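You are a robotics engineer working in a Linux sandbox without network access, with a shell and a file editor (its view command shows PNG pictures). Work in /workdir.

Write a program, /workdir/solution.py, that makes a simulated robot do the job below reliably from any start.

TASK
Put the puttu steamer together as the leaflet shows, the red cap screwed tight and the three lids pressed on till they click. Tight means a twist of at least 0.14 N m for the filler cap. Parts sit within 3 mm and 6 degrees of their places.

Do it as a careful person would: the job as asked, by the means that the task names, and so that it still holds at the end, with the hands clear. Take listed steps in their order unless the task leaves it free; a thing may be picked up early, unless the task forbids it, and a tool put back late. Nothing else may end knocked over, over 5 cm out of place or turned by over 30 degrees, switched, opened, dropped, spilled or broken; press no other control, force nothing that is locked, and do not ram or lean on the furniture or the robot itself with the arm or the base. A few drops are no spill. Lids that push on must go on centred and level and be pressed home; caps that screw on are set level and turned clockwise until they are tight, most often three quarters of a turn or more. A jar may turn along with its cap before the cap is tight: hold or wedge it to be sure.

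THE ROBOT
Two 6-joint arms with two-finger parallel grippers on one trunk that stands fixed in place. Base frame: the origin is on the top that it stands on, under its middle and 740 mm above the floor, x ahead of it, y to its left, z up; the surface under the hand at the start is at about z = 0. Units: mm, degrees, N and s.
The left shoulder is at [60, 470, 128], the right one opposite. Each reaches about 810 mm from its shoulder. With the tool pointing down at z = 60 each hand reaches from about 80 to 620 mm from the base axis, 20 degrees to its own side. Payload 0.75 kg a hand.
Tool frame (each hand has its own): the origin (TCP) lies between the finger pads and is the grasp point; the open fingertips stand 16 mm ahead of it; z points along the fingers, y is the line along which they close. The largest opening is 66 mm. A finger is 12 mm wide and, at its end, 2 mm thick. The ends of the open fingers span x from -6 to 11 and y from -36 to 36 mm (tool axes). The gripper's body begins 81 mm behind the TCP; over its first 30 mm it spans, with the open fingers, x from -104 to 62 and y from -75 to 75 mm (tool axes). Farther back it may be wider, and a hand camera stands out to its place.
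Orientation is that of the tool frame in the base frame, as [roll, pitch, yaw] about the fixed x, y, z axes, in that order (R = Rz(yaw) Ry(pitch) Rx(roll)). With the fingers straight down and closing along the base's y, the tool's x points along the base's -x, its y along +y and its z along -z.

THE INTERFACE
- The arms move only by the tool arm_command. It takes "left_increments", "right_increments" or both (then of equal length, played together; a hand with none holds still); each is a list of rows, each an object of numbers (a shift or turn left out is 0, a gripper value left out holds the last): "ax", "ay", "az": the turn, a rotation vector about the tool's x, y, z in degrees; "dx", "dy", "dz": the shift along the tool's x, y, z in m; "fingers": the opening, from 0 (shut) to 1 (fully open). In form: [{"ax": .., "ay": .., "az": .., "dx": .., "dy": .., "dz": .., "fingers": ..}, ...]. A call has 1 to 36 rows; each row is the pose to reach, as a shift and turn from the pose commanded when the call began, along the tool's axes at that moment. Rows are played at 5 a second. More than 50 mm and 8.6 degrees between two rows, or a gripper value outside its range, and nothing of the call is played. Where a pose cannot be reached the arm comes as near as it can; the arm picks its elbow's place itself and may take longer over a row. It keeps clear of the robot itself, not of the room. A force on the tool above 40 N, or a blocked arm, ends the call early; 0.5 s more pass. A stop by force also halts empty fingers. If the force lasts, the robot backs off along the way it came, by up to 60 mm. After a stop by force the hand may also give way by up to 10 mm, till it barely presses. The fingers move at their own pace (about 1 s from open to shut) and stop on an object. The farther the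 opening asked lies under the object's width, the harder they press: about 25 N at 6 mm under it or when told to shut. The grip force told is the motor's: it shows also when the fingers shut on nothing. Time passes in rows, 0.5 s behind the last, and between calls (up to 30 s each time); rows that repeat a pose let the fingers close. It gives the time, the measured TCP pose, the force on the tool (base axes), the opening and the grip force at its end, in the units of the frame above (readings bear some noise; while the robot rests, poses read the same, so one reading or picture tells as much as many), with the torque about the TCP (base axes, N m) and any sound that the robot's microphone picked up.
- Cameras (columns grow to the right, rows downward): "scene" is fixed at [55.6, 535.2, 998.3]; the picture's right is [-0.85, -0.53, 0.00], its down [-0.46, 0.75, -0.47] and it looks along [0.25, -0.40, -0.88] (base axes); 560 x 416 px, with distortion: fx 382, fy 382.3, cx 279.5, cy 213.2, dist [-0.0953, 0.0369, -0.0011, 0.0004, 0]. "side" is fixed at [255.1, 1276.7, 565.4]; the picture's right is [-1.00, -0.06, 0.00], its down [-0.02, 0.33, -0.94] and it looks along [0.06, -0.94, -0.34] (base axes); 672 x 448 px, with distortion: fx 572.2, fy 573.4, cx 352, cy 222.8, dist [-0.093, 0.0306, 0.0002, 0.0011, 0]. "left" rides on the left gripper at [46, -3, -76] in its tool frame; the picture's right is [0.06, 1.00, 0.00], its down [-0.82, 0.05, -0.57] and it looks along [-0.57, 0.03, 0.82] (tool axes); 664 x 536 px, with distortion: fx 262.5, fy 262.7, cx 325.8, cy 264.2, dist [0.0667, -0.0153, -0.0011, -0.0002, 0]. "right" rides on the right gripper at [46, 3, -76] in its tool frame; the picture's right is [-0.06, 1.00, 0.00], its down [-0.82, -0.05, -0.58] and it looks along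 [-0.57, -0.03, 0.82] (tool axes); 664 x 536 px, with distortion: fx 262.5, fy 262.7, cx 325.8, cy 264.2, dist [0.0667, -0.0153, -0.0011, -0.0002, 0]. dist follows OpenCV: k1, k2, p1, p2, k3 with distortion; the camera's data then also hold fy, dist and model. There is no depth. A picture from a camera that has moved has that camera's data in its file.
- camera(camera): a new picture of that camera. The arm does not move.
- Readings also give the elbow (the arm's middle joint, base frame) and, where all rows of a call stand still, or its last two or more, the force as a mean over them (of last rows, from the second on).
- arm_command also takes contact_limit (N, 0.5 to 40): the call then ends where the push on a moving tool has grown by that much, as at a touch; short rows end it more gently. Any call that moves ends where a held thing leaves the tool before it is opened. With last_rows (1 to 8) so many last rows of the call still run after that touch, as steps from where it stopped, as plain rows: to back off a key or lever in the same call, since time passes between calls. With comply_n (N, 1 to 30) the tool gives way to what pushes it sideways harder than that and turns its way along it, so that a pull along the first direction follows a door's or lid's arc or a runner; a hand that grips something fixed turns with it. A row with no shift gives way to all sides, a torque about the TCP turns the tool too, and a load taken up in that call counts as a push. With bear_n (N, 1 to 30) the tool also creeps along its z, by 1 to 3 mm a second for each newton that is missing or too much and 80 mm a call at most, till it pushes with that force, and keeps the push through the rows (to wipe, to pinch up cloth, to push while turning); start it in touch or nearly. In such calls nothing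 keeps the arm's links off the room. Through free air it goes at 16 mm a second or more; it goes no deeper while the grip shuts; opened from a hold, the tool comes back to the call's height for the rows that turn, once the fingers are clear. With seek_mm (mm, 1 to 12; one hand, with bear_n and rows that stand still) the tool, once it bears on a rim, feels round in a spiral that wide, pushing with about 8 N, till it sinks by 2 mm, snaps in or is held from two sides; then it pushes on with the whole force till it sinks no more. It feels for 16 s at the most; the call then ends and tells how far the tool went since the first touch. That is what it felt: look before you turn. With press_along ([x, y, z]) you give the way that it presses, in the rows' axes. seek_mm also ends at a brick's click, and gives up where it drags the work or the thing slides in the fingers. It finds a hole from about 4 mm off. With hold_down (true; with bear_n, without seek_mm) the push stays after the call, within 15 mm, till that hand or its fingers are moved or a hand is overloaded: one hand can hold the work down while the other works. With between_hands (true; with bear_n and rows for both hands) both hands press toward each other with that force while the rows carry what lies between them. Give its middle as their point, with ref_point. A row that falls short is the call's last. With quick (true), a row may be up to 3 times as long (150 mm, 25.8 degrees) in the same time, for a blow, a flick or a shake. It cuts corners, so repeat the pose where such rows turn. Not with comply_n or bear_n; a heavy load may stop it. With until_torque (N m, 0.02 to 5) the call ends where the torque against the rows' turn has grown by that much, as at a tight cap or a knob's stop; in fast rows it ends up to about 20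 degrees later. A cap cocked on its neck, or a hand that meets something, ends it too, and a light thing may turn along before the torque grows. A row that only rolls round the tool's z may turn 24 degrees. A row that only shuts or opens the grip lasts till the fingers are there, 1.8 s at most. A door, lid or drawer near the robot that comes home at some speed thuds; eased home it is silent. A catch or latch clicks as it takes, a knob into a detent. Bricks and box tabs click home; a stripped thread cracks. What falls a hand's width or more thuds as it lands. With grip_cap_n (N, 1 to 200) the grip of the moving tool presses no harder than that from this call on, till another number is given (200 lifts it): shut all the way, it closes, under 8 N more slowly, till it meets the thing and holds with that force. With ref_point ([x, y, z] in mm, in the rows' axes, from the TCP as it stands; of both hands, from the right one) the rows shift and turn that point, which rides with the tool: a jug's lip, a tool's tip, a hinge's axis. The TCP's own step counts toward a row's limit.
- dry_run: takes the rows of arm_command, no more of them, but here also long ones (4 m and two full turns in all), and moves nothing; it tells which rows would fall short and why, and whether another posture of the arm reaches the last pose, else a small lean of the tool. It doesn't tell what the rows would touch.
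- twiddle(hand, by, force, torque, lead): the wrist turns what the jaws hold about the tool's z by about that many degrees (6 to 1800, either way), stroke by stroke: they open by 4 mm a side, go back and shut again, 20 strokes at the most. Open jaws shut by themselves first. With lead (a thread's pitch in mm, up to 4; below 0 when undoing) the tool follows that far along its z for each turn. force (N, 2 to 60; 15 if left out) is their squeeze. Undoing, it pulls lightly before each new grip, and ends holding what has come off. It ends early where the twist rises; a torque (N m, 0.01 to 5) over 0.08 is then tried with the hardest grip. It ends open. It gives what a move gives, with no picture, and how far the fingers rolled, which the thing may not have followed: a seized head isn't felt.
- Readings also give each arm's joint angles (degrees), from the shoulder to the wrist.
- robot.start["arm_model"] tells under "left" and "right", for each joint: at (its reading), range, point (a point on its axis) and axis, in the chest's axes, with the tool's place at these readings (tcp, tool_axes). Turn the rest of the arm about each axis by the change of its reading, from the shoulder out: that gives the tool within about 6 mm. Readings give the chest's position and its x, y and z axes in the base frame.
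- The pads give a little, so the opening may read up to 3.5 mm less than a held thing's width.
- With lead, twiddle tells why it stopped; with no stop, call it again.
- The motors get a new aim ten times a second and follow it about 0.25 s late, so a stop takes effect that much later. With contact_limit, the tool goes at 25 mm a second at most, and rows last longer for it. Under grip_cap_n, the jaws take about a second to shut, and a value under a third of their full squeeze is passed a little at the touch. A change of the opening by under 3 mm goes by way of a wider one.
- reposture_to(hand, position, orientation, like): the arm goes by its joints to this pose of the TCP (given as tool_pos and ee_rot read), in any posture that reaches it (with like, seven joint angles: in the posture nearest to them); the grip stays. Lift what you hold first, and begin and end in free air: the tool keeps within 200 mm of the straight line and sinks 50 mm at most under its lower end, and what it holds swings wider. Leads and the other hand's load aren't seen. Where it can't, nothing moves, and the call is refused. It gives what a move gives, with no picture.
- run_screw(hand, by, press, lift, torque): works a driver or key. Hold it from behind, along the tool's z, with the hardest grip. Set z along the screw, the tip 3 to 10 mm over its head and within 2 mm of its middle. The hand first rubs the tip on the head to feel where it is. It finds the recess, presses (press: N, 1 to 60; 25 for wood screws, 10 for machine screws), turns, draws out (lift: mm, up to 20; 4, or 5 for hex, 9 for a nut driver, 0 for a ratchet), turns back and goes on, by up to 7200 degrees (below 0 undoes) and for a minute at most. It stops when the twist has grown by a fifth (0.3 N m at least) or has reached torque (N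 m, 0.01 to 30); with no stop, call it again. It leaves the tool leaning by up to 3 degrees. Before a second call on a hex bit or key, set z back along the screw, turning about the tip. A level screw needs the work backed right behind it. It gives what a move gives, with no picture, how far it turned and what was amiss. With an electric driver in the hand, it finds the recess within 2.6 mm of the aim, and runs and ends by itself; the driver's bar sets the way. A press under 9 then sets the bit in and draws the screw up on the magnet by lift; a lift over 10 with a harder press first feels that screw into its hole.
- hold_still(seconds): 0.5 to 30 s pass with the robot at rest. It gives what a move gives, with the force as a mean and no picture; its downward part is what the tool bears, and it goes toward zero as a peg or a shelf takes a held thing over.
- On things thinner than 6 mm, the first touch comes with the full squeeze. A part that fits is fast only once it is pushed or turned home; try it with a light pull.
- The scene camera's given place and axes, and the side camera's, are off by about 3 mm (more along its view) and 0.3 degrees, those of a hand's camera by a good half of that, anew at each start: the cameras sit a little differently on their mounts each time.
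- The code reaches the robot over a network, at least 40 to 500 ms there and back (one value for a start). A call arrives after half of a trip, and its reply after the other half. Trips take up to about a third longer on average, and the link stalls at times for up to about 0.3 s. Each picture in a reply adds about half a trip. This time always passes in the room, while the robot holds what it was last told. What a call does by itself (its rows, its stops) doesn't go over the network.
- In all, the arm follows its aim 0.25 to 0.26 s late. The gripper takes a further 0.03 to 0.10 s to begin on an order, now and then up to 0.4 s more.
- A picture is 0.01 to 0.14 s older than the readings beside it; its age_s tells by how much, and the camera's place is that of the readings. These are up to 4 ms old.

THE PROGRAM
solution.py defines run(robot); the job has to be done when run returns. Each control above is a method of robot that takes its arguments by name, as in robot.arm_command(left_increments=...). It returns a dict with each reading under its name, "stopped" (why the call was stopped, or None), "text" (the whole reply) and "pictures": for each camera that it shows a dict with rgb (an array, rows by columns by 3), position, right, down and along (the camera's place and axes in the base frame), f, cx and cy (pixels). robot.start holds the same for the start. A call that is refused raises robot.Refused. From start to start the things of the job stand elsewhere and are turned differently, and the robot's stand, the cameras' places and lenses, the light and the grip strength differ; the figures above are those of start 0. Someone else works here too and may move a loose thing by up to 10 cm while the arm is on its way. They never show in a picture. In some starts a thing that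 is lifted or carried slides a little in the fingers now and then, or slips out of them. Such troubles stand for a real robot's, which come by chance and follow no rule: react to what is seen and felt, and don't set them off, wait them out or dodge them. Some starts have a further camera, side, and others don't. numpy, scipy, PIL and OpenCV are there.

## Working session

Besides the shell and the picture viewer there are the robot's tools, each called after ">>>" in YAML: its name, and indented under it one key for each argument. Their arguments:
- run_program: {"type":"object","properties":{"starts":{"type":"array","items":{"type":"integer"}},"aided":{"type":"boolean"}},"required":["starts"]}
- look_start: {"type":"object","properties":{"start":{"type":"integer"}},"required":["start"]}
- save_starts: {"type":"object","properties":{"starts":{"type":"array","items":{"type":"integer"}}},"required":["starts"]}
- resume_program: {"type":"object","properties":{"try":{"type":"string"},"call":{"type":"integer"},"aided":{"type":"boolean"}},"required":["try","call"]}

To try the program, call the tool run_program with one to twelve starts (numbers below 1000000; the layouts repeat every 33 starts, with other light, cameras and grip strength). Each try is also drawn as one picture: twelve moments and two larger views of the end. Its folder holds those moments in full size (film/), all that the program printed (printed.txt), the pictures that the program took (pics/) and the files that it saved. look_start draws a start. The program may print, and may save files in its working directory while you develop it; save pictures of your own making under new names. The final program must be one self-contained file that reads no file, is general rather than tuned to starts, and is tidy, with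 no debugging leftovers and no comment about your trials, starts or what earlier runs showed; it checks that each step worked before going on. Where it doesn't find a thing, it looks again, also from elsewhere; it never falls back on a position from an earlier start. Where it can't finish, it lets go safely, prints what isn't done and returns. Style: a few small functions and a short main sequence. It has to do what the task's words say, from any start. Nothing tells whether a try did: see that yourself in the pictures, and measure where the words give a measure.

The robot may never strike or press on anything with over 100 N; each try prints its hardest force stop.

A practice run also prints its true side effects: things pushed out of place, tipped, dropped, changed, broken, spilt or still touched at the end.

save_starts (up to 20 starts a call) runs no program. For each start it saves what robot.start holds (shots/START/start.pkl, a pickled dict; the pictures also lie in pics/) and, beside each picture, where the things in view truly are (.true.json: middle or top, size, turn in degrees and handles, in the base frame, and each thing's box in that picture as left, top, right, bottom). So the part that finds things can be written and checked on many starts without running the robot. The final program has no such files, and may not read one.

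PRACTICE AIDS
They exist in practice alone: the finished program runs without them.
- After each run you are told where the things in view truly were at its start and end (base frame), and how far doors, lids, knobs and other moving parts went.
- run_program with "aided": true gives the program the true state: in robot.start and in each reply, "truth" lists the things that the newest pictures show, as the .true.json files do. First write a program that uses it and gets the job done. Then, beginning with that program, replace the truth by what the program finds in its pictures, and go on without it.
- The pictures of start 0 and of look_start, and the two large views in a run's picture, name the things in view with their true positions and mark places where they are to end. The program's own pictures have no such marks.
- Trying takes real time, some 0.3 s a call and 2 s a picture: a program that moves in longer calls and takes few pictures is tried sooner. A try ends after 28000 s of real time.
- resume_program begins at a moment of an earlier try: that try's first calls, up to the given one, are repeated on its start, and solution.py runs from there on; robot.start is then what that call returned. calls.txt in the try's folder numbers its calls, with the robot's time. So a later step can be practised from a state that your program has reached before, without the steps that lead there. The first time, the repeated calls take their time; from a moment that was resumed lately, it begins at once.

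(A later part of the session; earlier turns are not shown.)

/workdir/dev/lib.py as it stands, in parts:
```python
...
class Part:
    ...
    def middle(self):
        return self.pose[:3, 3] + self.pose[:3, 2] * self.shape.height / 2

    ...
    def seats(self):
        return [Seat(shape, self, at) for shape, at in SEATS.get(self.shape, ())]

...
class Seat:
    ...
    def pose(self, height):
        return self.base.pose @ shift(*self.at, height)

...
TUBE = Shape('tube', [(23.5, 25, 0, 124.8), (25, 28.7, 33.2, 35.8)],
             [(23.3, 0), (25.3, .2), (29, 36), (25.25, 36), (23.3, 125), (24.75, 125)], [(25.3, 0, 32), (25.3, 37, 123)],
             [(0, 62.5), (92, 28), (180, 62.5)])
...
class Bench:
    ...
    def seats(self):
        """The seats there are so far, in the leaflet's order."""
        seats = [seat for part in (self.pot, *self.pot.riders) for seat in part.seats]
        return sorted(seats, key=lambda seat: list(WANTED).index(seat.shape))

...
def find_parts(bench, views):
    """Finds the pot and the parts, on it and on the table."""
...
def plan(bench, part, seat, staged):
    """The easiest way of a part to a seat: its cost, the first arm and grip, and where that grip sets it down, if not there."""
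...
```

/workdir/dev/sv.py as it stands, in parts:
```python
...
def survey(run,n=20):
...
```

```bash
cd /workdir && cat src/e_find.py src/f_plan.py
```

```text
# ---------------------------------------------------------------- finding the parts

def best_views(bench, views, point, count=5):
    showing = [view for view in views if view.shows(point[None], bench.parts)[0]]
    return sorted(showing, key=lambda view: norm((view.pose[:3, 3] - point) * [1.5, 1.5, 1]))[:count]


def slide_to_edges(bench, views, shape, rest, yaw, spot):
    """The place at which a part, resting and turned so, covers a spot and best meets the views' edges."""
    tilt, height = rest
    reach = max(shape.radius, shape.height / 2 * np.sin(tilt * DEG))
    along, across = np.meshgrid(np.arange(-reach, reach + 1, 3), np.arange(-shape.radius, shape.radius + 1, 3))
    places = bench.ground(apply(shift(*spot) @ turn('z', yaw), np.c_[along.ravel(), across.ravel(), 0 * along.ravel()]))
    part = shape.resting(spot, rest, yaw)
    score = 0
    for view in views:
        points, normals = outline(part, view, bench.beside(part), 6)
        score = score + (edge_fit(view, view.project(points + (places - spot)[:, None]), normals, 2) - CHANCE).sum(1)
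    return score.max(), shape.resting(places[score.argmax()], rest, yaw)


def identify(bench, views, shapes, spot):
    """How surely a part of one of these shapes covers a spot, and that part."""
    views, found = best_views(bench, views, spot + 20 * UP), [(0, 0, None)]
    tipped = 45 if abs(bench.on_board(spot[None])[0]) < 70 else 0
    for least, most in ((0, tipped), (46, 180)) if views else ():
        guesses = []
        for shape, rest in [(shape, rest) for shape in shapes for rest in shape.rests if least <= rest[0] <= most]:
            count = 1 if rest[0] % 180 == 0 else int(8 + shape.height / 4)
            slid = [slide_to_edges(bench, views, shape, rest, k * 2 * np.pi / count, spot) for k in range(count)]
            guesses += sorted(slid, key=lambda guess: -guess[0])[:2]
        for _, part in sorted(guesses, key=lambda guess: -guess[0])[:4]:
            score = bench.locate(part, views, 3, least=0)
            size = sum(len(outline(part, view)[0]) for view in views)
            found.append(((score - CHANCE - .02 * (part.tilt > 6 * DEG)) * np.sqrt(size), score, part))
            dbg('guess', spot, part, score, found[-1][0])
        if any(score > SURE for _, score, _ in found):
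            break
    return max(found, key=lambda guess: guess[0])[1:]


def find_pot(bench, views, covered):
    """Finds the pot where it was, or else on the widest covered patch of the table."""
    known = bench.pot
    bench.parts = known.riders if known else []
    if known and bench.locate(known, best_views(bench, views, known.middle + 190 * UP, 6), 7, least=LIKELY):
        return known
    room = ndimage.gaussian_filter(covered, 50 / GRID_STEP)
    spot = GRID[np.unravel_index(room.argmax(), room.shape)]
    bench.parts = []
    views = best_views(bench, views, spot + 100 * UP, 6)
    pots = [Part(POT, shift(*spot) @ turn('z', yaw * DEG)) for yaw in range(0, 180, 15)]
    scores = [bench.locate(pot, views, 10, least=0) for pot in pots]
    dbg('pots', spot, np.array(scores) * 100)
    if max(scores) < LIKELY:
        raise Trouble('the pot is not to be seen')
    pot = pots[np.argmax(scores)]
    if known:
        poses = pot.pose @ turn('z', np.array([0, 120, 240]) * DEG)
        known.move(poses[(poses[:, :3, 0] @ known.pose[:3, 0]).argmax()])
    return known or pot


def shown(bench, views, part, least):
    """Tells whether the views show a part on the steamer, and corrects its pose; None if they do not show its place."""
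    views = best_views(bench, views, apply(part.pose, UP[None] * (part.shape.height + 20))[0])
    return bench.locate(part, views, 2.5, 4 if part.shape is TUBE else 1, least) if views else None


def check_seats(bench, views):
    """Forgets the parts that are no longer in their seats."""
    for seat in bench.seats:
        if seat.part and (seat.shape is TUBE or not seat.home):
            if all(shown(bench, views, part, .5) == 0 for part in (seat.part, *seat.part.riders) if part is seat.part or part.shape is LID):
                seat.part, seat.home = None, False
    bench.parts = [bench.pot, *bench.pot.riders]


def search_seats(bench, views):
    """Looks for missing parts in the empty seats, into which they may have fallen."""
    for seat in bench.seats:
        part = Part(seat.shape, seat.pose(HANDLING[seat.shape].seat + 1))
        if seat.shape in bench.missing and not seat.part and shown(bench, views, part, LIKELY):
            seat.part, seat.home = part, seat.shape is SIEVE
            bench.parts.append(part)


def find_parts(bench, views):
    """Finds the pot and the parts, on it and on the table."""
    _, covered, red, coir = np.max([bench.shares(views, height) for height in (5, 20)], 0)
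    covered = np.maximum(covered, np.minimum(bench.shares(views, TUBE.height)[1], 2.5 * covered))
    bench.parts = []
    covered *= (bench.distances(GRID + 36 * UP) > 22) & (GRID[..., 0] > bench.near + 15) & (GRID[..., 1] < bench.left - 15)
    bench.pot = find_pot(bench, views, covered)
    bench.parts = [bench.pot, *bench.pot.riders]
    check_seats(bench, views)
    search_table(bench, views, covered, red, coir)
    search_seats(bench, views)


def search_table(bench, views, covered, red, coir):
    """Tries the covered spots one after the other, until all parts are found."""
    cells = bench.ground(GRID)
    scores = {}
    for _ in range(45):
        for part in bench.parts + [Part(HANDLES, bench.pot.pose)]:
            near = (norm(cells - part.middle, axis=-1) < 190) & (covered > 0)
            covered[near] *= np.min([distance_to(part, cells[near] + z * UP) for z in (3, 20, 50)], 0) > 12
        sure = [part.shape for part in bench.parts if scores.get(part, 1) > SURE]
        missing = [shape for shape, count in WANTED.items() if sure.count(shape) < count]
        peaks = ndimage.gaussian_filter(covered ** 2, 2)
        peak = np.unravel_index(peaks.argmax(), peaks.shape)
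        if not missing or peaks[peak] < .04:
            break
        around = norm(cells - cells[peak], axis=-1) < 20
        family = [CAP] if red[around].max() > .6 else [COIR] if coir[around].max() > .7 else [TUBE, SIEVE, LID]
        score, part = identify(bench, views, [shape for shape in family if shape in missing], cells[peak])
        dbg('spot', cells[peak], peaks[peak], red[around].max(), coir[around].max(), part, score)
        covered[around] = 0
        if score > LIKELY and all(distance_to(other, part.middle[None])[0] > 5 for other in bench.parts):
            scores[part] = score
            bench.parts.append(part)
    for part in sorted(scores, key=scores.get):
        if sum(other.shape is part.shape for other in bench.parts) > WANTED[part.shape]:
            bench.parts.remove(part)
# ---------------------------------------------------------------- choosing grips

@dataclass
class Handling:
    """How a kind of part is held and fitted. Heights are those of its foot, in the frame of what it goes onto."""
    holds: tuple        # height on its axis, its width there, how far ahead of the TCP that lies, least and greatest lean
    entry: float        # where it first touches
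    seat: float         # where it belongs
    drops: tuple        # heights above its seat from which it may be let go
    room: float         # how far the fingers open to let it go there
    stages: tuple = ()  # ways to put it down on the way to standing it up: tilt in degrees, height of its middle


HANDLING = {CAP: Handling(((13, 30, 9, 0, 60), (9.5, 30, 10, 70, 140)), 94, 85, (0,), 9, ((90, 15),)),
            TUBE: Handling(((100, 50.5, 4, 0, 60), (80, 50.5, 4, 0, 70), (62, 50.5, 4, 40, 140)), 100, 82.5, (0,), 22, ((92, 28),)),
            SIEVE: Handling(((82, 11.5, 10, 0, 50), (42, 3, 10, 50, 140)), 125, 17.5, (20, 30, 40, 50, 60), 6, ((100, 13),)),
            COIR: Handling(((24, 60, 6, 0, 60), (20, 60, 6, 70, 140)), 125, 36, (0, 15, 30, 45, 60, 70), 22, ((90, 30),)),
            LID: Handling(((24, 17, 10, 0, 60), (7, 57.5, 10, 70, 140)), 125, 113, (0,), 22, ((35, 29), (140, 17)))}
SPINS = turn('z', np.arange(0, 360, 10) * DEG)
PAD_MIDDLE = 2.5
HOVER, LIFT = 20., 45.
ROOM_TO_TAKE = 22.
EXTRA_MOVE = 3.
STRETCHED = 38 * DEG     # an elbow straighter than this leaves little reach in hand
TIGHT, FIRM = .28, .34      # N m at the wrist, of which its own friction takes up to 0.1


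@dataclass(eq=False)
class Grip:
    """A way to hold a part: the tool's pose in the part's frame, and the part's width between the fingers."""
    shape: Shape
    tool: np.ndarray
    width: float

    @property
    def lean(self):
        return np.arctan2(-self.tool[2, 0], -self.tool[2, 2])

    @cached_property
    def standoff(self):
        """How far the hand draws back to be clear of the part."""
        return 45 - part_spheres(Part(self.shape, inv(self.tool)))[:, 2].min()

    def opening(self, room):
        return min(self.width + room, FULL_OPENING)


def grips(shape):
    return [Grip(shape, shift(z=height) @ leaning(0, side * lean * DEG) @ shift(-PAD_MIDDLE, 0, -reach), width)
            for height, width, reach, least, most in HANDLING[shape].holds
            for lean in range(least, most + 1, 10) for side in (1, -1) if lean or side > 0]


def held_grip(arm):
    return Grip(arm.load.part.shape, inv(arm.load.pose), arm.load.width)


def strain(bench, arm, grip, poses, rise, room, skip=()):
    """How awkward it is to take or leave a part at poses, with a way up by rise; infinite where it cannot be done."""
    tools, wide = poses @ grip.tool, grip.opening(room)
    steps = [(tools, wide), (tools @ shift(z=-grip.standoff / 2), wide), (tools @ shift(z=-grip.standoff), wide),
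             (shift(z=rise / 2) @ tools, grip.width), (shift(z=rise) @ tools, grip.width)]
    postures = [arm.solve(tools) for tools, _ in steps]
    q = np.array(postures)
    slack = np.minimum(q - JOINT_LOW, JOINT_HIGH - q) / (np.array([20, 12, 30, 40, 25, 25]) * DEG)
    awkward = (np.maximum(1 - slack, 0) ** 2).sum(-1) * 2 + (q[..., 3] / 1.5) ** 2 + (q[..., 5] / 4) ** 2
    brink = np.maximum(1 - 3 * slack.min((0, -1)), (STRETCHED - q[..., 2].min(0)) / (STRETCHED - JOINT_LOW[2]))
    cost = (1 + tools[..., 2, 2]) * 2 + awkward.mean(0) + 20 * np.maximum(brink, 0) ** 2
    cost = np.where((brink < 1) & (np.abs(q - q[0]) < 1).all((0, -1)), cost, np.inf)
    for q, (_, opening) in zip(postures, steps):
        possible = np.isfinite(cost)
        if possible.any():
            gaps = bench.gaps(arm, q[possible], hand_spheres(opening), skip)
            tight, least = np.maximum(1 - gaps / 14, 0) ** 2, gaps.min(-1)
            crowded = tight[:, :56].mean(-1) * 3 + tight[:, 56:].max(-1) * 2 + np.maximum(1.5 - least, 0) ** 2
            cost[possible] += np.where(least > -3, crowded, np.inf)
    return cost


def rise_from(poses):
    """How far a part is lifted at first: from the steamer, till it is over the tubes."""
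    return np.where(poses[..., 2, 3] > 110, np.maximum(228 - poses[..., 2, 3], 30), LIFT)


def taking(bench, arm, grip, part, poses):
    """The strain of taking the part from poses, or of setting it down there, for each spin."""
    poses = poses[..., None, :, :] @ SPINS
    return strain(bench, arm, grip, poses, rise_from(poses), ROOM_TO_TAKE, [part])


def fitting(bench, arm, grip, seat, skip=()):
    """The strain of fitting a part into its seat, for each height of letting go and each spin."""
    handling = HANDLING[seat.shape]
    drops = np.array(handling.drops)[:, None]
    poses, rise = seat.pose(handling.seat + drops) @ SPINS, handling.entry + HOVER - handling.seat - drops
    slant = (grip.lean / {CAP: .25, SIEVE: .5}.get(seat.shape, .6)) ** 2 * (1 if grip.lean > 0 else 3)
    return strain(bench, arm, grip, poses, rise, handling.room, skip) + (drops / 40) ** 2 + slant + (grip.width != handling.holds[0][1]) * 1e3


def resting_places(bench, part, stages):
    """Poses at free, flat spots where the part could be set down for another grip."""
    shape, spots = part.shape, bench.ground(GRID[80:210:7, 100:434:7].reshape(-1, 3))
    room = bench.distances(spots + 90 * UP, [part])
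    for other in bench.parts:
        if other is not part:
            room = np.minimum(room, distance_to(other, spots + 15 * UP))
    room = np.where(np.abs(bench.on_board(spots)) > shape.radius + 12, room, 0)
    wish = np.minimum(room, 85) - np.abs(spots[:, 1]) / 15 - np.abs(spots[:, 0] - 280) / 15
    poses = []
    for _ in range(8):
        best = np.where(room > shape.radius + 22, wish, -np.inf).argmax()
        if room[best] <= shape.radius + 22:
            break
        poses.append(shift(*spots[best]))
        for stage, yaw in itertools.product(stages, np.arange(0, 360, 30) * DEG):
            pose = shape.resting(spots[best], stage, yaw).pose
            axis = apply(pose, np.outer([0, .5, 1], UP * shape.height))
            flat = bench.on_board(axis) * np.sign(bench.on_board(spots[best])) > 12
            if flat.all() and (bench.distances(axis * [1, 1, 0] + 50 * UP, [part]) > 35).all():
                poses.append(pose)
        room[norm(spots - spots[best], axis=1) < 80] = 0
    return np.array(poses).reshape(-1, 4, 4)


def plan(bench, part, seat, staged):
    """The easiest way of a part to a seat: its cost, the first arm and grip, and where that grip sets it down, if not there."""
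    options = [(arm, grip) for arm in bench.arms for grip in grips(part.shape) if abs(grip.lean) < part.tilt + 75 * DEG]
    doubt = np.array([1.5 * bench.tries[arm, part.shape, grip.lean] for arm, grip in options])
    take = np.array([taking(bench, arm, grip, part, part.pose).min() for arm, grip in options]) + doubt
    finish = np.array([fitting(bench, arm, grip, seat, [part]).min() for arm, grip in options])
    ways = [(cost, *option, None) for cost, option in zip(take + finish, options)]
    if staged:
        rests = resting_places(bench, part, HANDLING[part.shape].stages if part.tilt > 45 * DEG else ())
        rest = np.array([taking(bench, arm, grip, part, rests).min(-1) for arm, grip in options])
        onward = np.full(len(rests), np.inf)
        for _ in range(3):
            onward = (rest + (doubt + np.minimum(finish, (rest + onward).min(1, initial=np.inf)))[:, None]).min(0) + EXTRA_MOVE
        ways += [(take[i] + rest[i, k] + onward[k], *options[i], rests[k]) for i, k in np.ndindex(rest.shape)]
    return min(ways, key=lambda way: way[0])
```

```bash
cd /workdir && cat src/g_skills.py src/h_main.py
```

```text
# ---------------------------------------------------------------- taking and setting down

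def grasp(bench, arm, part, grip, spin, room):
    """Brings the open hand to a part by sight, and shuts it."""
    def tool(back=0.):
        return part.pose @ spin @ grip.tool @ shift(z=-back)

    bench.travel(arm, arm.solve(tool(grip.standoff)), FULL_OPENING)
    views = [bench.look(arm)]
    if not bench.locate(part, views, 7):
        raise Trouble(f'the {part.shape.name} is not where it was')
    arm.glide(tool(grip.standoff - 25))
    bench.locate(part, views + [bench.look(arm)], 2)
    arm.fingers(grip.opening(room))
    arm.glide(tool(12), 10)
    arm.glide(tool(), 4, push=0)
    dbg('at grip', untwist(inv(tool()) @ arm.tool))
    if norm((inv(tool()) @ arm.tool)[:3, 3]) > 10:
        raise Trouble(f'the hand does not get to the {part.shape.name}')
    arm.fingers(0)
    dbg('shut', arm.opening, arm.reply[arm.side + '_finger_force'], arm.force)
    if not grip.width - 4.5 < arm.opening < grip.width + 2:
        raise Trouble(f'the {part.shape.name} was missed')
    pose = inv(arm.tool) @ part.pose
    pose = twist(np.r_[0, 0, 0, np.cross(pose[:3, 2], unit(pose[:3, 2] * [1, 0, 1]))]) @ pose
    pose[1, 3] = 0
    arm.load, arm.clicked = Load(part, grip.width, pose, pose, arm.tool), False
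    bench.parts.remove(part)


def let_go(bench, arm, room, fall=0.):
    """Opens the fingers and draws the hand back; gives the part."""
    arm.press(0)
    part, grip, way = arm.load.part, held_grip(arm), arm.tool
    part.move(way @ arm.load.pose @ shift(z=-fall))
    arm.load = None
    bench.parts.append(part)
    arm.fingers(grip.opening(room))
    dbg('opened', untwist(inv(way) @ arm.tool), arm.force)
    arm.draw_back(way @ shift(z=-grip.standoff))
    arm.fingers(FULL_OPENING)
    return part


def lower_to_table(bench, arm, pose):
    tool = pose @ inv(arm.load.pose)
    arm.glide(shift(z=8) @ tool, 12)
    arm.glide(shift(z=-4) @ tool, 3, push=0)
    dbg('set down', untwist(inv(tool) @ arm.tool), arm.force)
    part = let_go(bench, arm, ROOM_TO_TAKE)
    if not bench.locate(part, [bench.look(arm)], 7, least=LIKELY):
        raise Trouble(f'the {part.shape.name} did not stay where it was put')


def pick(bench, arm, part, grip):
    """Lifts a part; if it slides in the fingers, it is put back for a new grip."""
    grasp(bench, arm, part, grip, SPINS[taking(bench, arm, grip, part, part.pose).argmin()], ROOM_TO_TAKE)
    gripped, pose = arm.load.pose, arm.tool @ arm.load.pose
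    arm.glide(shift(z=rise_from(pose)) @ arm.tool, 12)
    bench.look(arm)
    if norm((arm.load.pose @ inv(gripped))[:3, 3]) > 7 and pose[2, 3] < 110:
        dbg('sliding')
        lower_to_table(bench, arm, pose)


def set_down(bench, arm, poses):
    """Sets the held part down at the handiest of these poses; upright and away from the pot, if it can."""
    near_pot = norm(poses[:, :2, 3] - bench.pot.pose[:2, 3], axis=1) < 240
    cost = taking(bench, arm, held_grip(arm), None, poses) + (2 * (poses[:, 2, 2] < .9) + 4 * near_pot)[:, None]
    if not np.isfinite(cost).any():
        raise Trouble(f'there is no place to put the {arm.load.part.shape.name}')
    place, spin = np.unravel_index(cost.argmin(), cost.shape)
    pose = poses[place] @ SPINS[spin]
    bench.travel(arm, arm.solve(shift(z=LIFT) @ pose @ inv(arm.load.pose)))
    bench.look(arm)
    lower_to_table(bench, arm, pose)


def put_back(bench, arm):
    """Leaves the held part where it was taken, however it now sits in the fingers."""
    bench.travel(arm, arm.solve(shift(z=LIFT) @ arm.load.origin))
    with suppress(Trouble):
        arm.glide(shift(z=2) @ arm.load.origin, 5)
    if arm.load:
        let_go(bench, arm, ROOM_TO_TAKE)


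def pushes(bench, part, way, length):
    """The arms and tool paths by which shut fingers can push a lying part so far."""
    line = bench.ground(part.middle + way * (np.array([-40, -40, 0, length - 10]) - part.shape.height / 2)[:, None])
    for lean, heading, arm in itertools.product((0, 10, -10, 20, -20, 30, -30), (90, -90), bench.arms):
        tool = leaning(np.arctan2(way[1], way[0]) + heading * DEG, lean * DEG) @ shift(z=-16)
        tools = shift(*(line + np.outer([80, 11, 11, 11], UP)).T) @ tool
        postures = arm.solve(tools)
        if within_limits(postures, 5 * DEG).all() and np.ptp(postures, axis=0).max() < 1.5:
            if bench.gaps(arm, postures, hand_spheres(0), [part]).min() > 3:
                yield arm, tools


def shove(bench, part, seat, cost):
    """Pushes a lying part along its length to where it is easier to take, if there is such a place; tells whether it did."""
    pose, along, best = part.pose, unit(part.pose[:3, 2] * [1, 1, 0]), None
    for length, way in itertools.product((35, 55, 80), (along, -along)):
        push = next(pushes(bench, part, way, length), None)
        part.pose = shift(*way * length) @ pose
        free = bench.distances(part_spheres(part)[:, :3] + 5 * UP, [part]).min() > 0 and part.middle[0] > bench.near + 60
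        if push and free and (then := plan(bench, part, seat, True)[0] + EXTRA_MOVE) < cost:
            cost, best = then, (*push, way, part.pose)
        part.pose = pose
    dbg('== shove', part, cost, best and best[3][:3, 3] - pose[:3, 3])
    if best:
        arm, tools, way, part.pose = best
        bench.travel(arm, arm.solve(tools[0]), 0)
        arm.glide(tools[1], 10)
        arm.glide(tools[-1], 4)
        arm.glide(shift(*80 * UP - 15 * way) @ tools[-1], 10)
        arm.fingers(FULL_OPENING)
        bench.locate(part, [bench.look(arm)], 10)
    return bool(best)


# ---------------------------------------------------------------- fitting

def vantage(bench, arm, seat, hover):
    """A tool pose near hover from which the camera sees the seat best."""
    angles = np.arange(24) * 15 * DEG
    rim = apply(seat.pose(HANDLING[seat.shape].entry + 1), seat.shape.radius * .8 * np.c_[np.cos(angles), np.sin(angles), 0 * angles])
    side, spheres = hover[:3, 1], riding_spheres(arm)
    steps = [back * np.cross(UP, side) + across * side + up * UP for back in (-20, 0, 30, 60) for across in (-65, -35, 35, 65) for up in (5, 40)]

    def merit(step):
        tool = shift(*step) @ hover
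        posture = arm.solve(tool)
        if not within_limits(posture, 8 * DEG) or bench.gaps(arm, posture[None], spheres).min() < 8:
            return -np.inf
        return arm.view.imagined(tool).shows(rim, bench.parts).mean() - norm(step) / 300

    return shift(*max([0 * UP] + steps, key=merit)) @ hover


def line_up(bench, arm, seat):
    """Brings the held part close over its seat; gives the height to let it go from and the tool pose for a height."""
    handling, cost = HANDLING[seat.shape], fitting(bench, arm, held_grip(arm), seat)
    drop, spin = np.unravel_index(cost.argmin(), cost.shape)
    dbg('fitting', cost.min(), handling.drops[drop], spin)
    if not np.isfinite(cost).any():
        raise Trouble(f'the {seat.shape.name} sits badly in the fingers')

    def tool(height):
        return seat.pose(height) @ SPINS[spin] @ inv(arm.load.pose)

    bench.travel(arm, arm.solve(vantage(bench, arm, seat, tool(handling.entry + HOVER))))
    views = [bench.look(arm)]
    if not bench.locate(seat.base, views, 7, least=.5):
        raise Trouble(f'the {seat.base.shape.name} is not where it was')
    bench.travel(arm, arm.solve(tool(handling.entry + HOVER)))
    bench.locate(seat.base, views + [bench.look(arm)], 2)
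    return handling.drops[drop], tool


def enter(bench, arm, seat, tool):
    """Lowers the held part over the edge of its base.

    Where it catches, its height there tells how far the camera has misjudged its distance.
    """
    def offset():
        return seat.offset(arm.tool @ arm.load.pose) - entry * UP

    entry, aside = HANDLING[seat.shape].entry, np.zeros(3)
    for trust in (1, .5, 1.5, 0, 0):
        for height in (9, 6, 4):
            arm.glide(shift(*aside) @ tool(entry + height), 4)
            dbg('over', offset(), arm.force)
            if height < 9 and norm((offset() - aside @ seat.base.pose[:3, :3])[:2]) < .7:
                break
        arm.glide(shift(*aside[:2]) @ tool(entry - 11), 3, push=0)
        dbg('entered', offset(), arm.force)
        sight = seat.pose(entry)[:3, 3] - bench.look(arm).pose[:3, 3]
        if offset()[2] < -5:
            return
        aside = sight * np.clip(offset()[2], -4, 5) / sight[2] * trust + rng.normal(size=3) * [1, 1, 0] * (.7 if trust else 1.5)
        arm.glide(shift(z=14) @ arm.tool, 6)
        bench.locate(seat.base, [bench.look(arm)], 1)
    raise Trouble(f'the {seat.shape.name} does not go on')


def bring_home(bench, arm, seat, tool, drop=0):
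    """Takes an entered part down to its seat, lets it go and looks whether it is home."""
    handling, seat.part = HANDLING[seat.shape], arm.load.part
    if seat.shape is LID:
        for push in (10, 16, 24):
            if not arm.clicked:
                arm.glide(tool(handling.seat), 3, push=push)
                dbg('down', push, seat.offset(arm.tool @ arm.load.pose), arm.force)
        if not arm.clicked:
            seat.part = None
            raise Trouble('the lid does not click')
    else:
        arm.glide(tool(handling.seat + (drop or -3)), 8, push=0)
        dbg('down', seat.offset(arm.tool @ arm.load.pose), arm.force)
    let_go(bench, arm, handling.room, drop)
    seat.home = seat.shape in (SIEVE, LID)
    view = bench.look(arm)
    if seat.shape is COIR:
        bench.locate(seat.base, [view], 2)
    seen = bench.locate(seat.part, [view], 2, 4 if seat.shape is TUBE else 1)
    dbg('result', seat.offset(seat.part.pose), seat.part.tilt / DEG, seen)
    if seat.shape in (TUBE, COIR):
        if not seen:
            raise Trouble(f'the {seat.shape.name} is not to be seen in its place')
        seat.home = seat.offset(seat.part.pose)[2] < handling.seat + 5


def insert(bench, arm, seat):
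    """Lowers the held part onto or into its base and leaves it there."""
    drop, tool = line_up(bench, arm, seat)
    enter(bench, arm, seat, tool)
    bring_home(bench, arm, seat, tool, drop)


def settle(bench, seat):
    """Takes hold of a part that sits high or askew, and pushes it home."""
    part, handling = seat.part, HANDLING[seat.shape]
    poses = np.array([part.pose, seat.pose(handling.seat + (30 if seat.shape is COIR else 0))])[:, None] @ SPINS
    options = [(arm, grip) for arm in bench.arms for grip in grips(part.shape) if abs(grip.lean) < 65 * DEG]
    cost = np.array([strain(bench, arm, grip, poses, 0, handling.room, [part]).sum(0) for arm, grip in options])
    option, spin = np.unravel_index(cost.argmin(), cost.shape)
    arm, grip = options[option]
    dbg('== settle', seat.shape.name, seat.offset(part.pose), part.tilt / DEG, arm.side, grip.lean / DEG, cost.min())
    if not np.isfinite(cost).any():
        raise Trouble(f'the {seat.shape.name} cannot be pushed home')
    grasp(bench, arm, part, grip, SPINS[spin], handling.room)
    turned = inv(seat.pose(0)) @ arm.tool @ arm.load.pose
    upright = turn('z', np.arctan2(turned[1, 0], turned[0, 0]))
    bring_home(bench, arm, seat, lambda height: seat.pose(height) @ upright @ inv(arm.load.pose))


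def stroke(bench, arm, grip, cap):
    """The spins of the longest clockwise turn that an arm can give the cap in one grip."""
    spins = turn('z', np.arange(0, -720, -5) * DEG)
    tools = cap.pose @ spins @ grip.tool
    postures = arm.solve(tools)
    free = within_limits(postures, 7 * DEG) & within_limits(arm.solve(tools @ shift(z=-grip.standoff)), 4 * DEG)
    free[free] = bench.gaps(arm, postures[free], hand_spheres(grip.opening(HANDLING[CAP].room)), [cap]).min(1, initial=9) > 0
    runs, _ = ndimage.label(free)
    return spins[free & (runs == np.bincount(runs, free).argmax())][:64]


def wrench(arm, about):
    """Bears down on the cap, which holds the pot fast, and turns it degree by degree; tells whether it is tight."""
    arm.press(10)
    step, twists = inv(arm.tool) @ about @ turn('z', -DEG) @ inv(about) @ arm.tool, [0]
    while len(twists) < 16 and max(twists) < FIRM:
        arm.send([step] * 2)
        twists.append(-arm.torque @ arm.tool[:3, 2])
        dbg('step', untwist(arm.tool), arm.force, arm.torque * 100, [(t['yaw']) for t in arm.reply.get('truth', []) if t['name'] in ('filler cap', 'puttu steamer')])
    return max(twists) > FIRM or sorted(twists)[-3] > TIGHT


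def tighten(bench, seat):
    """Gives the cap on the neck one more turn, as far as the wrist goes or till it is tight."""
    cap = seat.part
    centred = [Grip(CAP, grip.tool @ shift(PAD_MIDDLE), grip.width) for grip in grips(CAP) if abs(grip.lean) < 35 * DEG]
    options = [(arm, grip, stroke(bench, arm, grip, cap)) for arm in bench.arms for grip in centred]
    arm, grip, spins = max(options, key=lambda option: len(option[2]) * np.cos(2.5 * option[1].lean))
    dbg('== stroke', arm.side, grip.lean / DEG, len(spins))
    if len(spins) < 6:
        raise Trouble('the cap cannot be reached')
    grasp(bench, arm, cap, grip, spins[0], HANDLING[CAP].room)
    about = shift(*(arm.tool @ arm.load.pose)[:3, 3])
    way = arm.solve(about @ (inv(spins[0]) @ spins[1:]) @ inv(about) @ arm.tool)
    seat.home = bool(arm.follow(way, push=6, until_torque=.1)) and wrench(arm, about)
    dbg('turned', seat.offset(arm.tool @ arm.load.pose), arm.force, arm.torque * 100, seat.home)
    let_go(bench, arm, HANDLING[CAP].room)
    seat.base.pose[:2, 3] = cap.pose[:2, 3]
    cap.pose = seat.pose(HANDLING[CAP].seat)
    bench.locate(seat.base, [bench.look(arm)], 3, yaw=6)


def fill(bench, seat):
    """Brings the handiest of the loose parts into a seat, or a step nearer to it."""
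    loose = bench.loose(seat.shape)
    if not loose:
        raise Trouble(f'a {seat.shape.name} is missing')
    ways = [(*plan(bench, part, seat, False), part) for part in loose]
    if min(way[0] for way in ways) > 2 * EXTRA_MOVE:
        ways = [(*plan(bench, part, seat, True), part) for part in loose]
    cost, arm, grip, rest, part = min(ways, key=lambda way: way[0])
    dbg('==', seat.shape.name, part.middle, part.tilt / DEG, arm.side, grip.lean / DEG, grip.tool[2, 3], cost, rest is not None and Part(part.shape, rest))
    if cost > 20 and np.sin(part.tilt) > .9 and shove(bench, part, seat, cost):
        return
    if cost > 500:
        raise Trouble(f'no {seat.shape.name} can be brought to its place')
    bench.tries[arm, part.shape, grip.lean] += 1
    pick(bench, arm, part, grip)
    if arm.load:
        insert(bench, arm, seat) if rest is None else set_down(bench, arm, rest[None])
    bench.tries[arm, part.shape, grip.lean] -= 1
# ---------------------------------------------------------------- the job

def put_aside(bench, arm):
    """Sets down what a hand holds: at a free place, or else where it was taken."""
    with suppress(Trouble):
        arm.draw_back(shift(z=np.clip(260 - (arm.tool @ arm.load.pose)[2, 3], 1, 60)) @ arm.tool)
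        if arm.load.seen:
            set_down(bench, arm, resting_places(bench, arm.load.part, HANDLING[arm.load.part.shape].stages))
    if arm.load:
        put_back(bench, arm)


def clear_hands(bench):
    """Empties both hands and takes them up and away from wherever a step has left them."""
    for arm in sorted(bench.arms, key=lambda arm: arm.tool[2, 3]):
        if arm.load and arm.load.part in bench.pot.riders:
            let_go(bench, arm, HANDLING[arm.load.part.shape].room)
        elif arm.load:
            put_aside(bench, arm)
        elif bench.pot and arm.opening < FULL_OPENING - 4:
            arm.fingers(arm.opening + 8)
            arm.draw_back(arm.tool @ shift(z=-50))
        arm.fingers(FULL_OPENING)
        bench.park(arm)


def take_stock(bench):
    """Looks over the whole table and finds the parts; looks again from elsewhere if some are missing."""
    for _ in range(2):
        views = [view for arm in bench.arms for view in bench.survey(arm)]
        if not bench.pot:
            bench.boards = calibrate(bench.arms, views)
            bench.measure_room(views)
        find_parts(bench, views)
        dbg('== stock', [shape.name for shape in bench.missing], [(seat.shape.name, seat.home) for seat in bench.seats if seat.part])
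        if not bench.missing:
            break


def unfinished(bench):
    return [seat for seat in bench.seats if not seat.home or seat.shape is TUBE and seat.part.tilt > 4.5 * DEG]


def assemble(bench):
    """Works through the seats in the leaflet's order, the one farthest from the loose parts first."""
    for _ in range(60):
        seats = unfinished(bench)
        if not seats:
            return
        supply = np.mean([part.middle for part in bench.loose(seats[0].shape) or [bench.pot]], 0)
        seat = max((seat for seat in seats if seat.shape is seats[0].shape),
                   key=lambda seat: (seat.part is not None, norm(seat.pose(0)[:3, 3] - supply)))
        step = fill if not seat.part else tighten if seat.shape is CAP else settle
        step(bench, seat)
    raise Trouble('there is no headway')


def finish(bench):
    """Leaves the hands empty and clear, and tells what is not done."""
    for _ in range(3):
        try:
            clear_hands(bench)
            break
        except Exception as trouble:
            print('While finishing:', trouble)
    done = Counter(seat.shape for seat in bench.seats if seat not in unfinished(bench)) if bench.pot else Counter()
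    left = [f'{count - done[shape]} x {shape.name}' for shape, count in WANTED.items() if done[shape] < count]
    print('Not done: ' + ', '.join(left) if left else 'The steamer is put together.')


def run(robot):
    bench = Bench(robot)
    for _ in range(20):
        try:
            clear_hands(bench)
            take_stock(bench)
            assemble(bench)
            break
        except Exception as trouble:
            print('Looking again:', trouble)
            dbg('== TROUBLE', str(trouble), '' if isinstance(trouble, Trouble) else repr(_tb.format_exc()[-900:]))
    finish(bench)
```

```bash
cd /workdir && cat dev/harness.py dev/build.py dev/t1.py dev/sv.py dev/ed.py; cat dev/off.py | head -90; ls dev runs | tr '\n' ' '
```

```text
# ================= dev harness =================
import pickle as _pk, time as _tm, traceback as _tb, os as _os
_REC=None
class Rec:
    def __init__(s, robot): s._r=robot; s.start=robot.start; s.Refused=robot.Refused; s.log=[('start',{},robot.start)]; s.truth={}; s.n=0; s.clock=0; s.fits=[]; s._t(robot.start)
    def _t(s,r):
        if r.get('truth'): s.last_truth=r['truth']
        s.clock=r.get('clock',s.clock)
    def __getattr__(s,name):
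        def call(**k):
            s.n+=1
            r=getattr(s._r,name)(**k); s._t(r)
            s.log.append((name,k,dict(r,pictures={c:dict(p,rgb=None) for c,p in r.get('pictures',{}).items()})))
            if r.get('stopped') or 'out of reach' in r.get('text','') or 'heard' in r.get('text',''): dbg('EVENT',r['text'])
            return r
        return call
    def note(s,*a): s.log.append(('note',{},a))
    def save(s):
        _pk.dump(s.log,open('log.pkl','wb')); _pk.dump(s.fits,open('fits.pkl','wb'))
_View_init=View.__init__
def _vi(s,*a): _View_init(s,*a); s.call=_REC.n
View.__init__=_vi
def dbg(*a):
    out=[]
    for x in a:
        if isinstance(x,View): out.append('v%d'%x.call)
        elif isinstance(x,Part): out.append('%s@%s t%.0f'%(x.shape.name,x.middle.round(1),np.arccos(min(1,x.pose[2,2]))/DEG))
        elif isinstance(x,np.ndarray) and x.shape==(6,): out.append(str((x/[1,1,1,DEG,DEG,DEG]).round(1)))
        elif isinstance(x,np.ndarray): out.append(str(x.round(1)))
        elif isinstance(x,float): out.append('%.2f'%x)
        elif isinstance(x,str) and '\n' in x: out.append(' | '.join(l for l in x.split('\n') if not l.startswith(('left_','right_','chest','clock','head','right joints','left joints')))[:300])
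        else: out.append(str(x))
    if len(a)>2 and isinstance(a[1],View) and isinstance(a[2],Part):
        v=a[1]; _REC.fits.append(dict(kind=a[0],call=v.call,shape=a[2].shape.name,pose=a[2].pose.copy(),score=a[3],side=v.arm.side,errors=v.arm.errors.copy(),carried=[(p.shape.name,p.pose.copy()) for p in v.carried],
            others=[(p.shape.name,p.pose.copy()) for p in _BENCH[0].parts] if _BENCH else []))
    with open('dbg.txt','a') as f: f.write('%d %.0fs '%(_REC.n,_REC.clock)+' '.join(out)+'\n')
_BENCH=[]
_Bench_init=Bench.__init__
def _bi(s,*a): _Bench_init(s,*a); _BENCH[:]=[s]
Bench.__init__=_bi
np.set_printoptions(precision=2,suppress=True,linewidth=200)
def run(robot):
    global _REC
    rec=_REC=Rec(robot)
    try: globals().get('experiment',main_run)(rec)
    except BaseException: print(_tb.format_exc()[-1200:]); dbg(_tb.format_exc())
    finally: rec.save(); import resource; dbg('CPU',_tm.process_time(),'MB',resource.getrusage(0).ru_maxrss//1024)
class _P(_pk.Pickler):
    def persistent_id(s,o):
        if isinstance(o,Shape): return 'shape:'+o.name
        if isinstance(o,Rec): return 'robot'
        if isinstance(o,View): return 'view'
    def reducer_override(s,o):
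        if isinstance(o,type) and o.__name__ in('Bench','Arm','Part','Seat','Load'): return eval,('__import__("lib").'+o.__name__,)
        return NotImplemented
_dbg=dbg
def dbg(*a):
    _dbg(*a)
    if isinstance(a[0],str) and a[0].startswith(('== TROUBLE','== shove','== settle')) and _BENCH:
        try: _P(open('state_%d.pkl'%_REC.n,'wb')).dump(_BENCH[0])
        except Exception as e: _dbg('nostate',repr(e))
import sys,glob,re
parts=[open(f).read() for f in sorted(glob.glob('/workdir/src/*.py'))]
txt='\n\n'.join(parts)
open('/workdir/dev/lib.py','w').write(txt+'\ndef dbg(*a): pass\n')
if len(sys.argv)>1:
    if sys.argv[1]=='lib': sys.exit()
    if 'def run(' in txt: txt=txt.replace('def run(','def main_run(')
    txt+=open('/workdir/dev/harness.py').read()+''.join(open(f).read() for f in sys.argv[1:])
else:
    txt=re.sub(r'(?m)^\s*dbg\(.*\n','',txt)
compile(txt,'solution.py','exec')
open('/workdir/solution.py','w').write(txt)
from sv import *
b,V,P=survey('012_start14');find_parts(b,V)
part=[p for p in b.parts if p.shape is TUBE and p.middle[0]<150][0]
def tr(arm,q,o=None): print('travel',arm.side,q/DEG,chain(arm.base,q)[2][:3,3]);raise StopIteration
b.travel=tr;t=time.time()
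print(plan(b,part,b.seats[1],True)[0],time.time()-t)
try: shove(b,part,b.seats[1],np.inf)
except StopIteration: print(time.time()-t)
b=state('015_start24',46);arm=b.arms[1];cap=b.loose(CAP)[0]
c,arm,g,rest=plan(b,cap,b.seats[0],True);print(c,arm.side,g.lean/DEG)
k=taking(b,arm,g,cap,cap.pose).argmin();arm.swing=lambda q,o:print('swing',q/DEG)
b.travel(arm,arm.solve(cap.pose@SPINS[k]@g.tool@shift(z=-g.standoff)),66)
from off import *
import glob,os
RUNS=sorted([os.path.basename(d) for p in ('009','010','011','012') for d in glob.glob('/workdir/runs/%s_*'%p)],key=lambda s:int(s.split('start')[1]))
seen=set();RUNS=[r for r in RUNS if not (r.split('start')[1] in seen or seen.add(r.split('start')[1]))]
def survey(run,n=20):
    log=pickle.load(open('/workdir/runs/'+run+'/log.pkl','rb'));rb=Fake(log[0][2]);bench=Bench(rb);arms={a.side:a for a in bench.arms}
    files=sorted([f for f in glob.glob('/workdir/runs/'+run+'/pics/*.png') if not os.path.basename(f).startswith('000_')],key=lambda f:int(os.path.basename(f).split('_')[0]))
    views=[];T={}
    for n_,k,r in log:
        if n_=='note': continue
        if 'left_tool_pos' in r:
            for a in bench.arms: a.read(r)
        for t in r.get('truth') or []: T[(t['name'],tuple(np.round(np.array(t['centre'])/8)))]=t
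        if n_=='camera':
            views.append(View(arms[k['camera']],dict(r['pictures'][k['camera']],rgb=cv2.imread(files[len(views)])[...,::-1].copy())))
            if len(views)==n: break
    f='/workdir/runs/'+run+'/cal.pkl'
    if os.path.exists(f):
        E,B=pickle.load(open(f,'rb'))
        for a,e in zip(bench.arms,E): a.errors=e
        for v in views: v.tints()
    else:
        B=calibrate(bench.arms,views);pickle.dump(([a.errors for a in bench.arms],B),open(f,'wb'))
    for v in views: v.place()
    bench.boards=B;bench.measure_room(views);T=list(T.values())
    bs={t['name']:t for t in T if 'board' in t['name']}
    P=[]
    for p in true_parts(T,frame_from_boards(B,list(bs.values()))):
        if not any(norm(p.middle-q.middle)<15 for q in P): P.append(p)
    return bench,views,P
if __name__=='__main__':
    for r in RUNS[int(sys.argv[1])::2]:
        t=time.time();b,V,P=survey(r);print(r,len(P),np.round([b.near,b.far,b.right,b.left]),np.round(b.leaflet),'%.0fs'%(time.time()-t),[(p.shape.name[:4],p.t['tilt']) for p in P if p.t['tilt']>3],flush=True)
def sub(f,a,b):
    f='/workdir/'+f;t=open(f).read(); assert a in t,(f,a); open(f,'w').write(t.replace(a,b,1))
def span(f,a,b,new):
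    f='/workdir/'+f;t=open(f).read();i=t.index(a);j=t.index(b,i+1) if b else len(t);open(f,'w').write(t[:i]+new+t[j:])
import pickle,sys,time
sys.path.insert(0,'/workdir/dev')
from lib import *
import lib
from mont import mont
np.set_printoptions(precision=2,suppress=True,linewidth=200)
class Fake:
    def __init__(s,start): s.start=start
def load(run):
    log=pickle.load(open('/workdir/runs/'+run+'/log.pkl','rb'))
    rb=Fake(log[0][2]);arms={s:Arm(rb,s) for s in('left','right')}
    views=[];note=None;T={}
    import glob,os
    files=sorted([f for f in glob.glob('/workdir/runs/'+run+'/pics/*.png') if not os.path.basename(f).startswith('000_')],key=lambda f:int(os.path.basename(f).split('_')[0]))
    for f,(n,k,r) in zip(files,[e for e in log if e[0]=='camera']):
        p=r['pictures'][k['camera']];r['file']=f
        if p['rgb'] is None: p['rgb']=cv2.imread(f)[...,::-1].copy()
    for i,(n,k,r) in enumerate(log):
        if n=='note': note=r; continue
        if 'left_tool_pos' in r:
            for a in arms.values(): a.read(r)
        if n=='camera' and k['camera'] in arms:
            v=View(arms[k['camera']],r['pictures'][k['camera']]);v.note=note;v.i=i;v.truth=r.get('truth');views.append(v);note=None
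        for t in r.get('truth') or []: T[(t['name'],tuple(t['centre']))]=t
    return log,list(arms.values()),views,list(T.values())
def dots(im,uv,col=(255,0,255),s=1,r=10):
    for u,v in np.reshape(uv,(-1,2)):
        if 0<=u<im.shape[1]/s and 0<=v<im.shape[0]/s: cv2.circle(im,(int(round(((u+.5)*s-.5)*16)),int(round(((v+.5)*s-.5)*16))),r,col,-1,cv2.LINE_AA,4)
KIND={'puttu steamer':POT,'puttu tube':TUBE,'stemmed sieve':SIEVE,'coir grip':COIR,'filler cap':CAP,'vented lid':LID}
def frame_from_boards(B,T):
    tb=sorted([t['centre'][:2] for t in T if 'board' in t['name']],key=lambda c:c[1]);mb=B[np.argsort(B[:,1])][:,:2]
    tb=np.array(tb)
    if len(tb)!=2: return np.eye(4)
    a=np.arctan2(*(mb[1]-mb[0])[::-1])-np.arctan2(*(tb[1]-tb[0])[::-1])
    return shift(*mb.mean(0))@turn('z',a)@shift(*-tb.mean(0))
def true_parts(T,F=np.eye(4)):
    out=[]
    for t in T:
        if t['name'] in KIND:
            s=KIND[t['name']];p=Part(s,F@shift(*t['centre'])@turn('z',t['yaw']*DEG)@shift(z=-s.height/2));p.t=t;out.append(p)
    return out
def crop(view,parts,others=(),size=300,pad=12,centre=None,raw=False):
    P=[outline(p,view,[o for o in others if o is not p])[0] for p in parts];uv=view.project(np.concatenate(P))
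    if len(uv)<5: return np.zeros((size,size,3),np.uint8)
    c=(uv.min(0)+uv.max(0))/2;h=np.ptp(uv,axis=0).max()/2+pad;s=size/2/h
    M=np.array([[s,0,size/2-s*c[0]],[0,s,size/2-s*c[1]]]);im=cv2.warpAffine(view.rgb,M,(size,size),flags=cv2.INTER_CUBIC)
    im=(255*(im/255.)**.75).astype(np.uint8)
    if not raw: dots(im,uv*s+M[:,2])
    return im
def calibrated(run):
    import os
    log,arms,views,T=load(run)
    V=[v for v in views if v.note and v.note[0]=='survey'] or views[:20]
    f='/workdir/runs/'+run+'/cal.pkl'
    if os.path.exists(f):
        E,B=pickle.load(open(f,'rb'))
        for a,e in zip(arms,E): a.errors=e
        for v in V: v.tints()
    else:
        B=calibrate(arms,V[:20]);pickle.dump(([a.errors for a in arms],B),open(f,'wb'))
    for v in views: v.place()
    return log,arms,views,T,V,B
SHAPES={s.name:s for s in KIND.values()}
class Run:
    def __init__(s,name):
        import glob
        s.dir=(glob.glob('/workdir/runs/'+name) or glob.glob('/workdir/runs/'+name+'*'))[0]
        s.log=pickle.load(open(s.dir+'/log.pkl','rb'));s.fits=pickle.load(open(s.dir+'/fits.pkl','rb'))
        s.calls=[e for e in s.log if e[0]!='note'];rb=Fake(s.calls[0][2]);s.arms={k:Arm(rb,k) for k in('left','right')}
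        for f in s.fits: s.arms[f['side']].errors=f['errors']
        import os
        files=sorted([f for f in glob.glob(s.dir+'/pics/*.png') if not os.path.basename(f).startswith('000_')],key=lambda f:int(os.path.basename(f).split('_')[0]))
        s.files=dict(zip([i for i,e in enumerate(s.calls) if e[0]=='camera'],files));s.cache={}
    def view(s,call):
        if call not in s.cache:
            n,k,r=s.calls[call];a=s.arms[k['camera']]
            a.read(next(e[2] for e in s.calls[call::-1] if 'left_tool_pos' in e[2]))
            p=dict(r['pictures'][k['camera']],rgb=cv2.imread(s.files[call])[...,::-1].copy())
            v=View(a,p);v.call=call;v.truth=r.get('truth');s.cache[call]=v
        return s.cache[call]
    def item(s,f):
        v=copy.copy(s.view(f['call']));v.carried=[Part(SHAPES[n],p) for n,p in f['carried']] if f['kind']!='held' else []
        p=Part(SHAPES[f['shape']],f['pose'])
        o=[Part(SHAPES[n],q) for n,q in f['others']]
        return v,p,[q for q in o if norm(q.middle-p.middle)<220 and not(q.shape is p.shape and norm(q.middle-p.middle)<25)]
    def show(s,call,kind=None,size=330,raw=False):
        out=[]
        for f in s.fits:
            if f['call']==call and kind in(None,f['kind']):
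                v,p,o=s.item(f);im=crop(v,[p],o,size,raw=raw);cv2.putText(im,'%d %s %.2f'%(call,f['kind'],f['score']),(3,14),0,.45,(255,255,0));out.append(im)
dev: a1.py a2.py a3.py an1.py an2.py an3.py an4.py an5.py an6.py build.py cal1.py cal2.py cal3.py cal4.py cal5.py cal6.py dry_pts.pkl e1.py e2.py e3.py e4.py e5.py e6.py e_survey.py ed.py fing.pkl fric.py geo.py harness.py kin.py lib.py mont.py none.py off.py opt_survey.py prof.py replay.py sfm.py sfm_005_start1.pkl sfm_005_start19.pkl sfm_005_start8.pkl show.py st.py sv.py t1.py t_all.py t_ba.py t_ba2.py t_cal.py t_col.py t_dry.py t_dry2.py t_dry3.py t_dry4.py t_eval.py t_find.py t_fing.py t_fing2.py t_fit.py t_hough.py t_leaf.py t_map.py t_mv.py t_occ.py t_plan.py t_pot.py t_room.py t_shove.py tab.py tr.py x0_005_start1.pkl x0_005_start19.pkl x0_005_start8.pkl x1_005_start1.pkl x1_005_start19.pkl x1_005_start8.pkl  runs: 003_start2 004_start0 005_start1 005_start19 005_start8 006_start2 006_start3 006_start5 006_start7 007_start3 007_start4 008_start3 008_start4 009_start0 009_start2 009_start3 009_start4 010_start1 010_start10 010_start32 011_start0 011_start1 011_start2 011_start8 012_start11 012_start12 012_start13 012_start14 012_start15 012_start16 012_start17 012_start18 012_start5 012_start6 012_start7 012_start9 013_start0 013_start12 013_start14 013_start17 013_start6 013_start8 014_start14 014_start5 015_start14 015_start19 015_start20 015_start21 015_start22 015_start23 015_start24 015_start25 015_start26 015_start27 015_start28 015_start29 
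```

```bash
cd /workdir && python3 dev/build.py lib && cat > dev/t1.py <<'E'
from sv import *
import cProfile,pstats
b,V,P=survey('012_start14');find_parts(b,V)
part=[p for p in b.parts if p.shape is TUBE and p.middle[0]<150][0]
print(part.middle,part.pose[:3,2],b.near,b.far,b.left,b.right,b.boards)
pr=cProfile.Profile();pr.enable();t=time.time()
print(plan(b,part,b.seats[1],True)[0],time.time()-t)
pr.disable();pstats.Stats(pr).sort_stats('cumtime').print_stats(14)
E
cd dev && python3 t1.py 2>&1 | cut -c1-150 | head -40
```

```text
locate <lib.View object at 0x7f4eab493250> pot@[347.  56.  50.] t0 0.50 [-0.9  6.8  0.  -0.   0.   0.1]
locate <lib.View object at 0x7f4eab493250> pot@[347.  56.  50.] t0 0.54 [-0.9  6.8  0.1 -0.   0.  -0. ]
locate <lib.View object at 0x7f4eab493250> pot@[347.  56.  50.] t0 0.83 [-0.9  6.8  0.2 -0.   0.   0. ]
locate <lib.View object at 0x7f4eab493250> pot@[347.  56.  50.] t0 0.84 [-0.9  6.8  0.2 -0.  -0.  -0.2]
locate <lib.View object at 0x7f4eab493250> pot@[347.  56.  50.] t0 0.50 [-1.   6.8  0.3 -0.   0.  -0. ]
locate <lib.View object at 0x7f4eab493250> pot@[347.  56.  50.] t0 0.47 [-1.   6.9  0.2 -0.   0.   0. ]
locate <lib.View object at 0x7f4eab493250> pot@[347.  56.  50.] t0 0.44 [-1.   6.9  0.2 -0.   0.  -0. ]
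locate <lib.View object at 0x7f4eab493250> pot@[347.  56.  50.] t0 0.46 [-0.9  6.9  0.1 -0.   0.  -0. ]
locate <lib.View object at 0x7f4eab493250> pot@[347.  56.  50.] t0 0.50 [-0.8  6.9  0.1 -0.   0.   0.1]
locate <lib.View object at 0x7f4eab493250> pot@[347.  56.  50.] t0 0.54 [-1.   6.9  0.2 -0.   0.  -0. ]
locate <lib.View object at 0x7f4eab493250> pot@[347.  56.  50.] t0 0.84 [-0.9  6.9  0.3 -0.   0.   0. ]
locate <lib.View object at 0x7f4eab493250> pot@[347.  56.  50.] t0 0.84 [-0.9  6.9  0.2 -0.  -0.  -0.2]
pots [348.  49.   0.] [50.3 54.  82.9 83.9 50.1 46.5 43.8 45.6 49.8 54.1 84.  84.3]
locate <lib.View object at 0x7f4eab4b19d0> sieve@[191. -67.  44.] t0 0.87 [-0.7 -1.6  0.4 -0.   0.   0. ]
guess [192. -65.   0.] sieve@[191. -67.  44.] t0 0.87 11.43
locate <lib.View object at 0x7f4eab4b19d0> lid@[184. -66.  15.] t0 0.41 [-1.   0.3 -0.3  0.   0.   0. ]
guess [192. -65.   0.] lid@[184. -66.  15.] t0 0.41 0.35
locate <lib.View object at 0x7f4eab4b19d0> lid@[185. -68.  22.] t22 0.37 [-0.4  0.4 -1.1  0.1  0.   0. ]
guess [192. -65.   0.] lid@[185. -68.  22.] t22 0.37 -1.42
locate <lib.View object at 0x7f4eab4b19d0> lid@[185. -67.  22.] t24 0.38 [ 0.4 -1.7 -0.8  0.1  0.1  0. ]
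guess [192. -65.   0.] lid@[185. -67.  22.] t24 0.38 -1.03
spot [192. -65.   0.] 0.96 0.00 0.00 sieve@[191. -67.  44.] t0 0.87
locate <lib.View object at 0x7f4eab4b9e80> coir grip@[177.  77.  20.] t0 0.83 [-0.1  0.6 -0.3  0.  -0.   0. ]
guess [189.  91.   0.] coir grip@[177.  77.  20.] t0 0.83 14.29
spot [189.  91.   0.] 0.95 0.00 0.98 coir grip@[177.  77.  20.] t0 0.83
locate <lib.View object at 0x7f4ec5ba6650> sieve@[ 176. -192.   46.] t0 0.83 [-0.3 -0.8  1.7 -0.   0.   0. ]
guess [ 177. -191.    0.] sieve@[ 176. -192.   46.] t0 0.83 10.96
locate <lib.View object at 0x7f4ec5ba6650> lid@[ 169. -192.   14.] t0 0.38 [-0.5  0.7 -1.9  0.   0.   0. ]
guess [ 177. -191.    0.] lid@[ 169. -192.   14.] t0 0.38 -0.58
locate <lib.View object at 0x7f4ec5ba6650> lid@[ 171. -190.   25.] t17 0.37 [ 1.4  0.2  1.7 -0.   0.   0. ]
guess [ 177. -191.    0.] lid@[ 171. -190.   25.] t17 0.37 -1.47
locate <lib.View object at 0x7f4ec5ba6650> lid@[ 190. -188.   21.] t18 0.32 [ 2.1 -0.1 -1.6 -0.  -0.1 -0. ]
guess [ 177. -191.    0.] lid@[ 190. -188.   21.] t18 0.32 -2.83
spot [ 177. -191.    0.] 0.95 0.00 0.00 sieve@[ 176. -192.   46.] t0 0.83
locate <lib.View object at 0x7f4eab4cdd60> lid@[ 484. -297.   29.] t0 0.88 [-1.   0.5  1.5 -0.  -0.   0. ]
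guess [ 489. -293.   12.] lid@[ 484. -297.   29.] t0 0.88 13.03
locate <lib.View object at 0x7f4eab4cdd60> lid@[ 484. -297.   29.] t1 0.88 [ 1.1 -0.  -5.7 -0.3 -0.1 -0. ]
guess [ 489. -293.   12.] lid@[ 484. -297.   29.] t1 0.88 12.90
locate <lib.View object at 0x7f4eab4cdd60> lid@[ 484. -297.   29.] t1 0.88 [-0.6  0.3 -5.7 -0.3  0.  -0. ]
guess [ 489. -293.   12.] lid@[ 484. -297.   29.] t1 0.88 13.15
```

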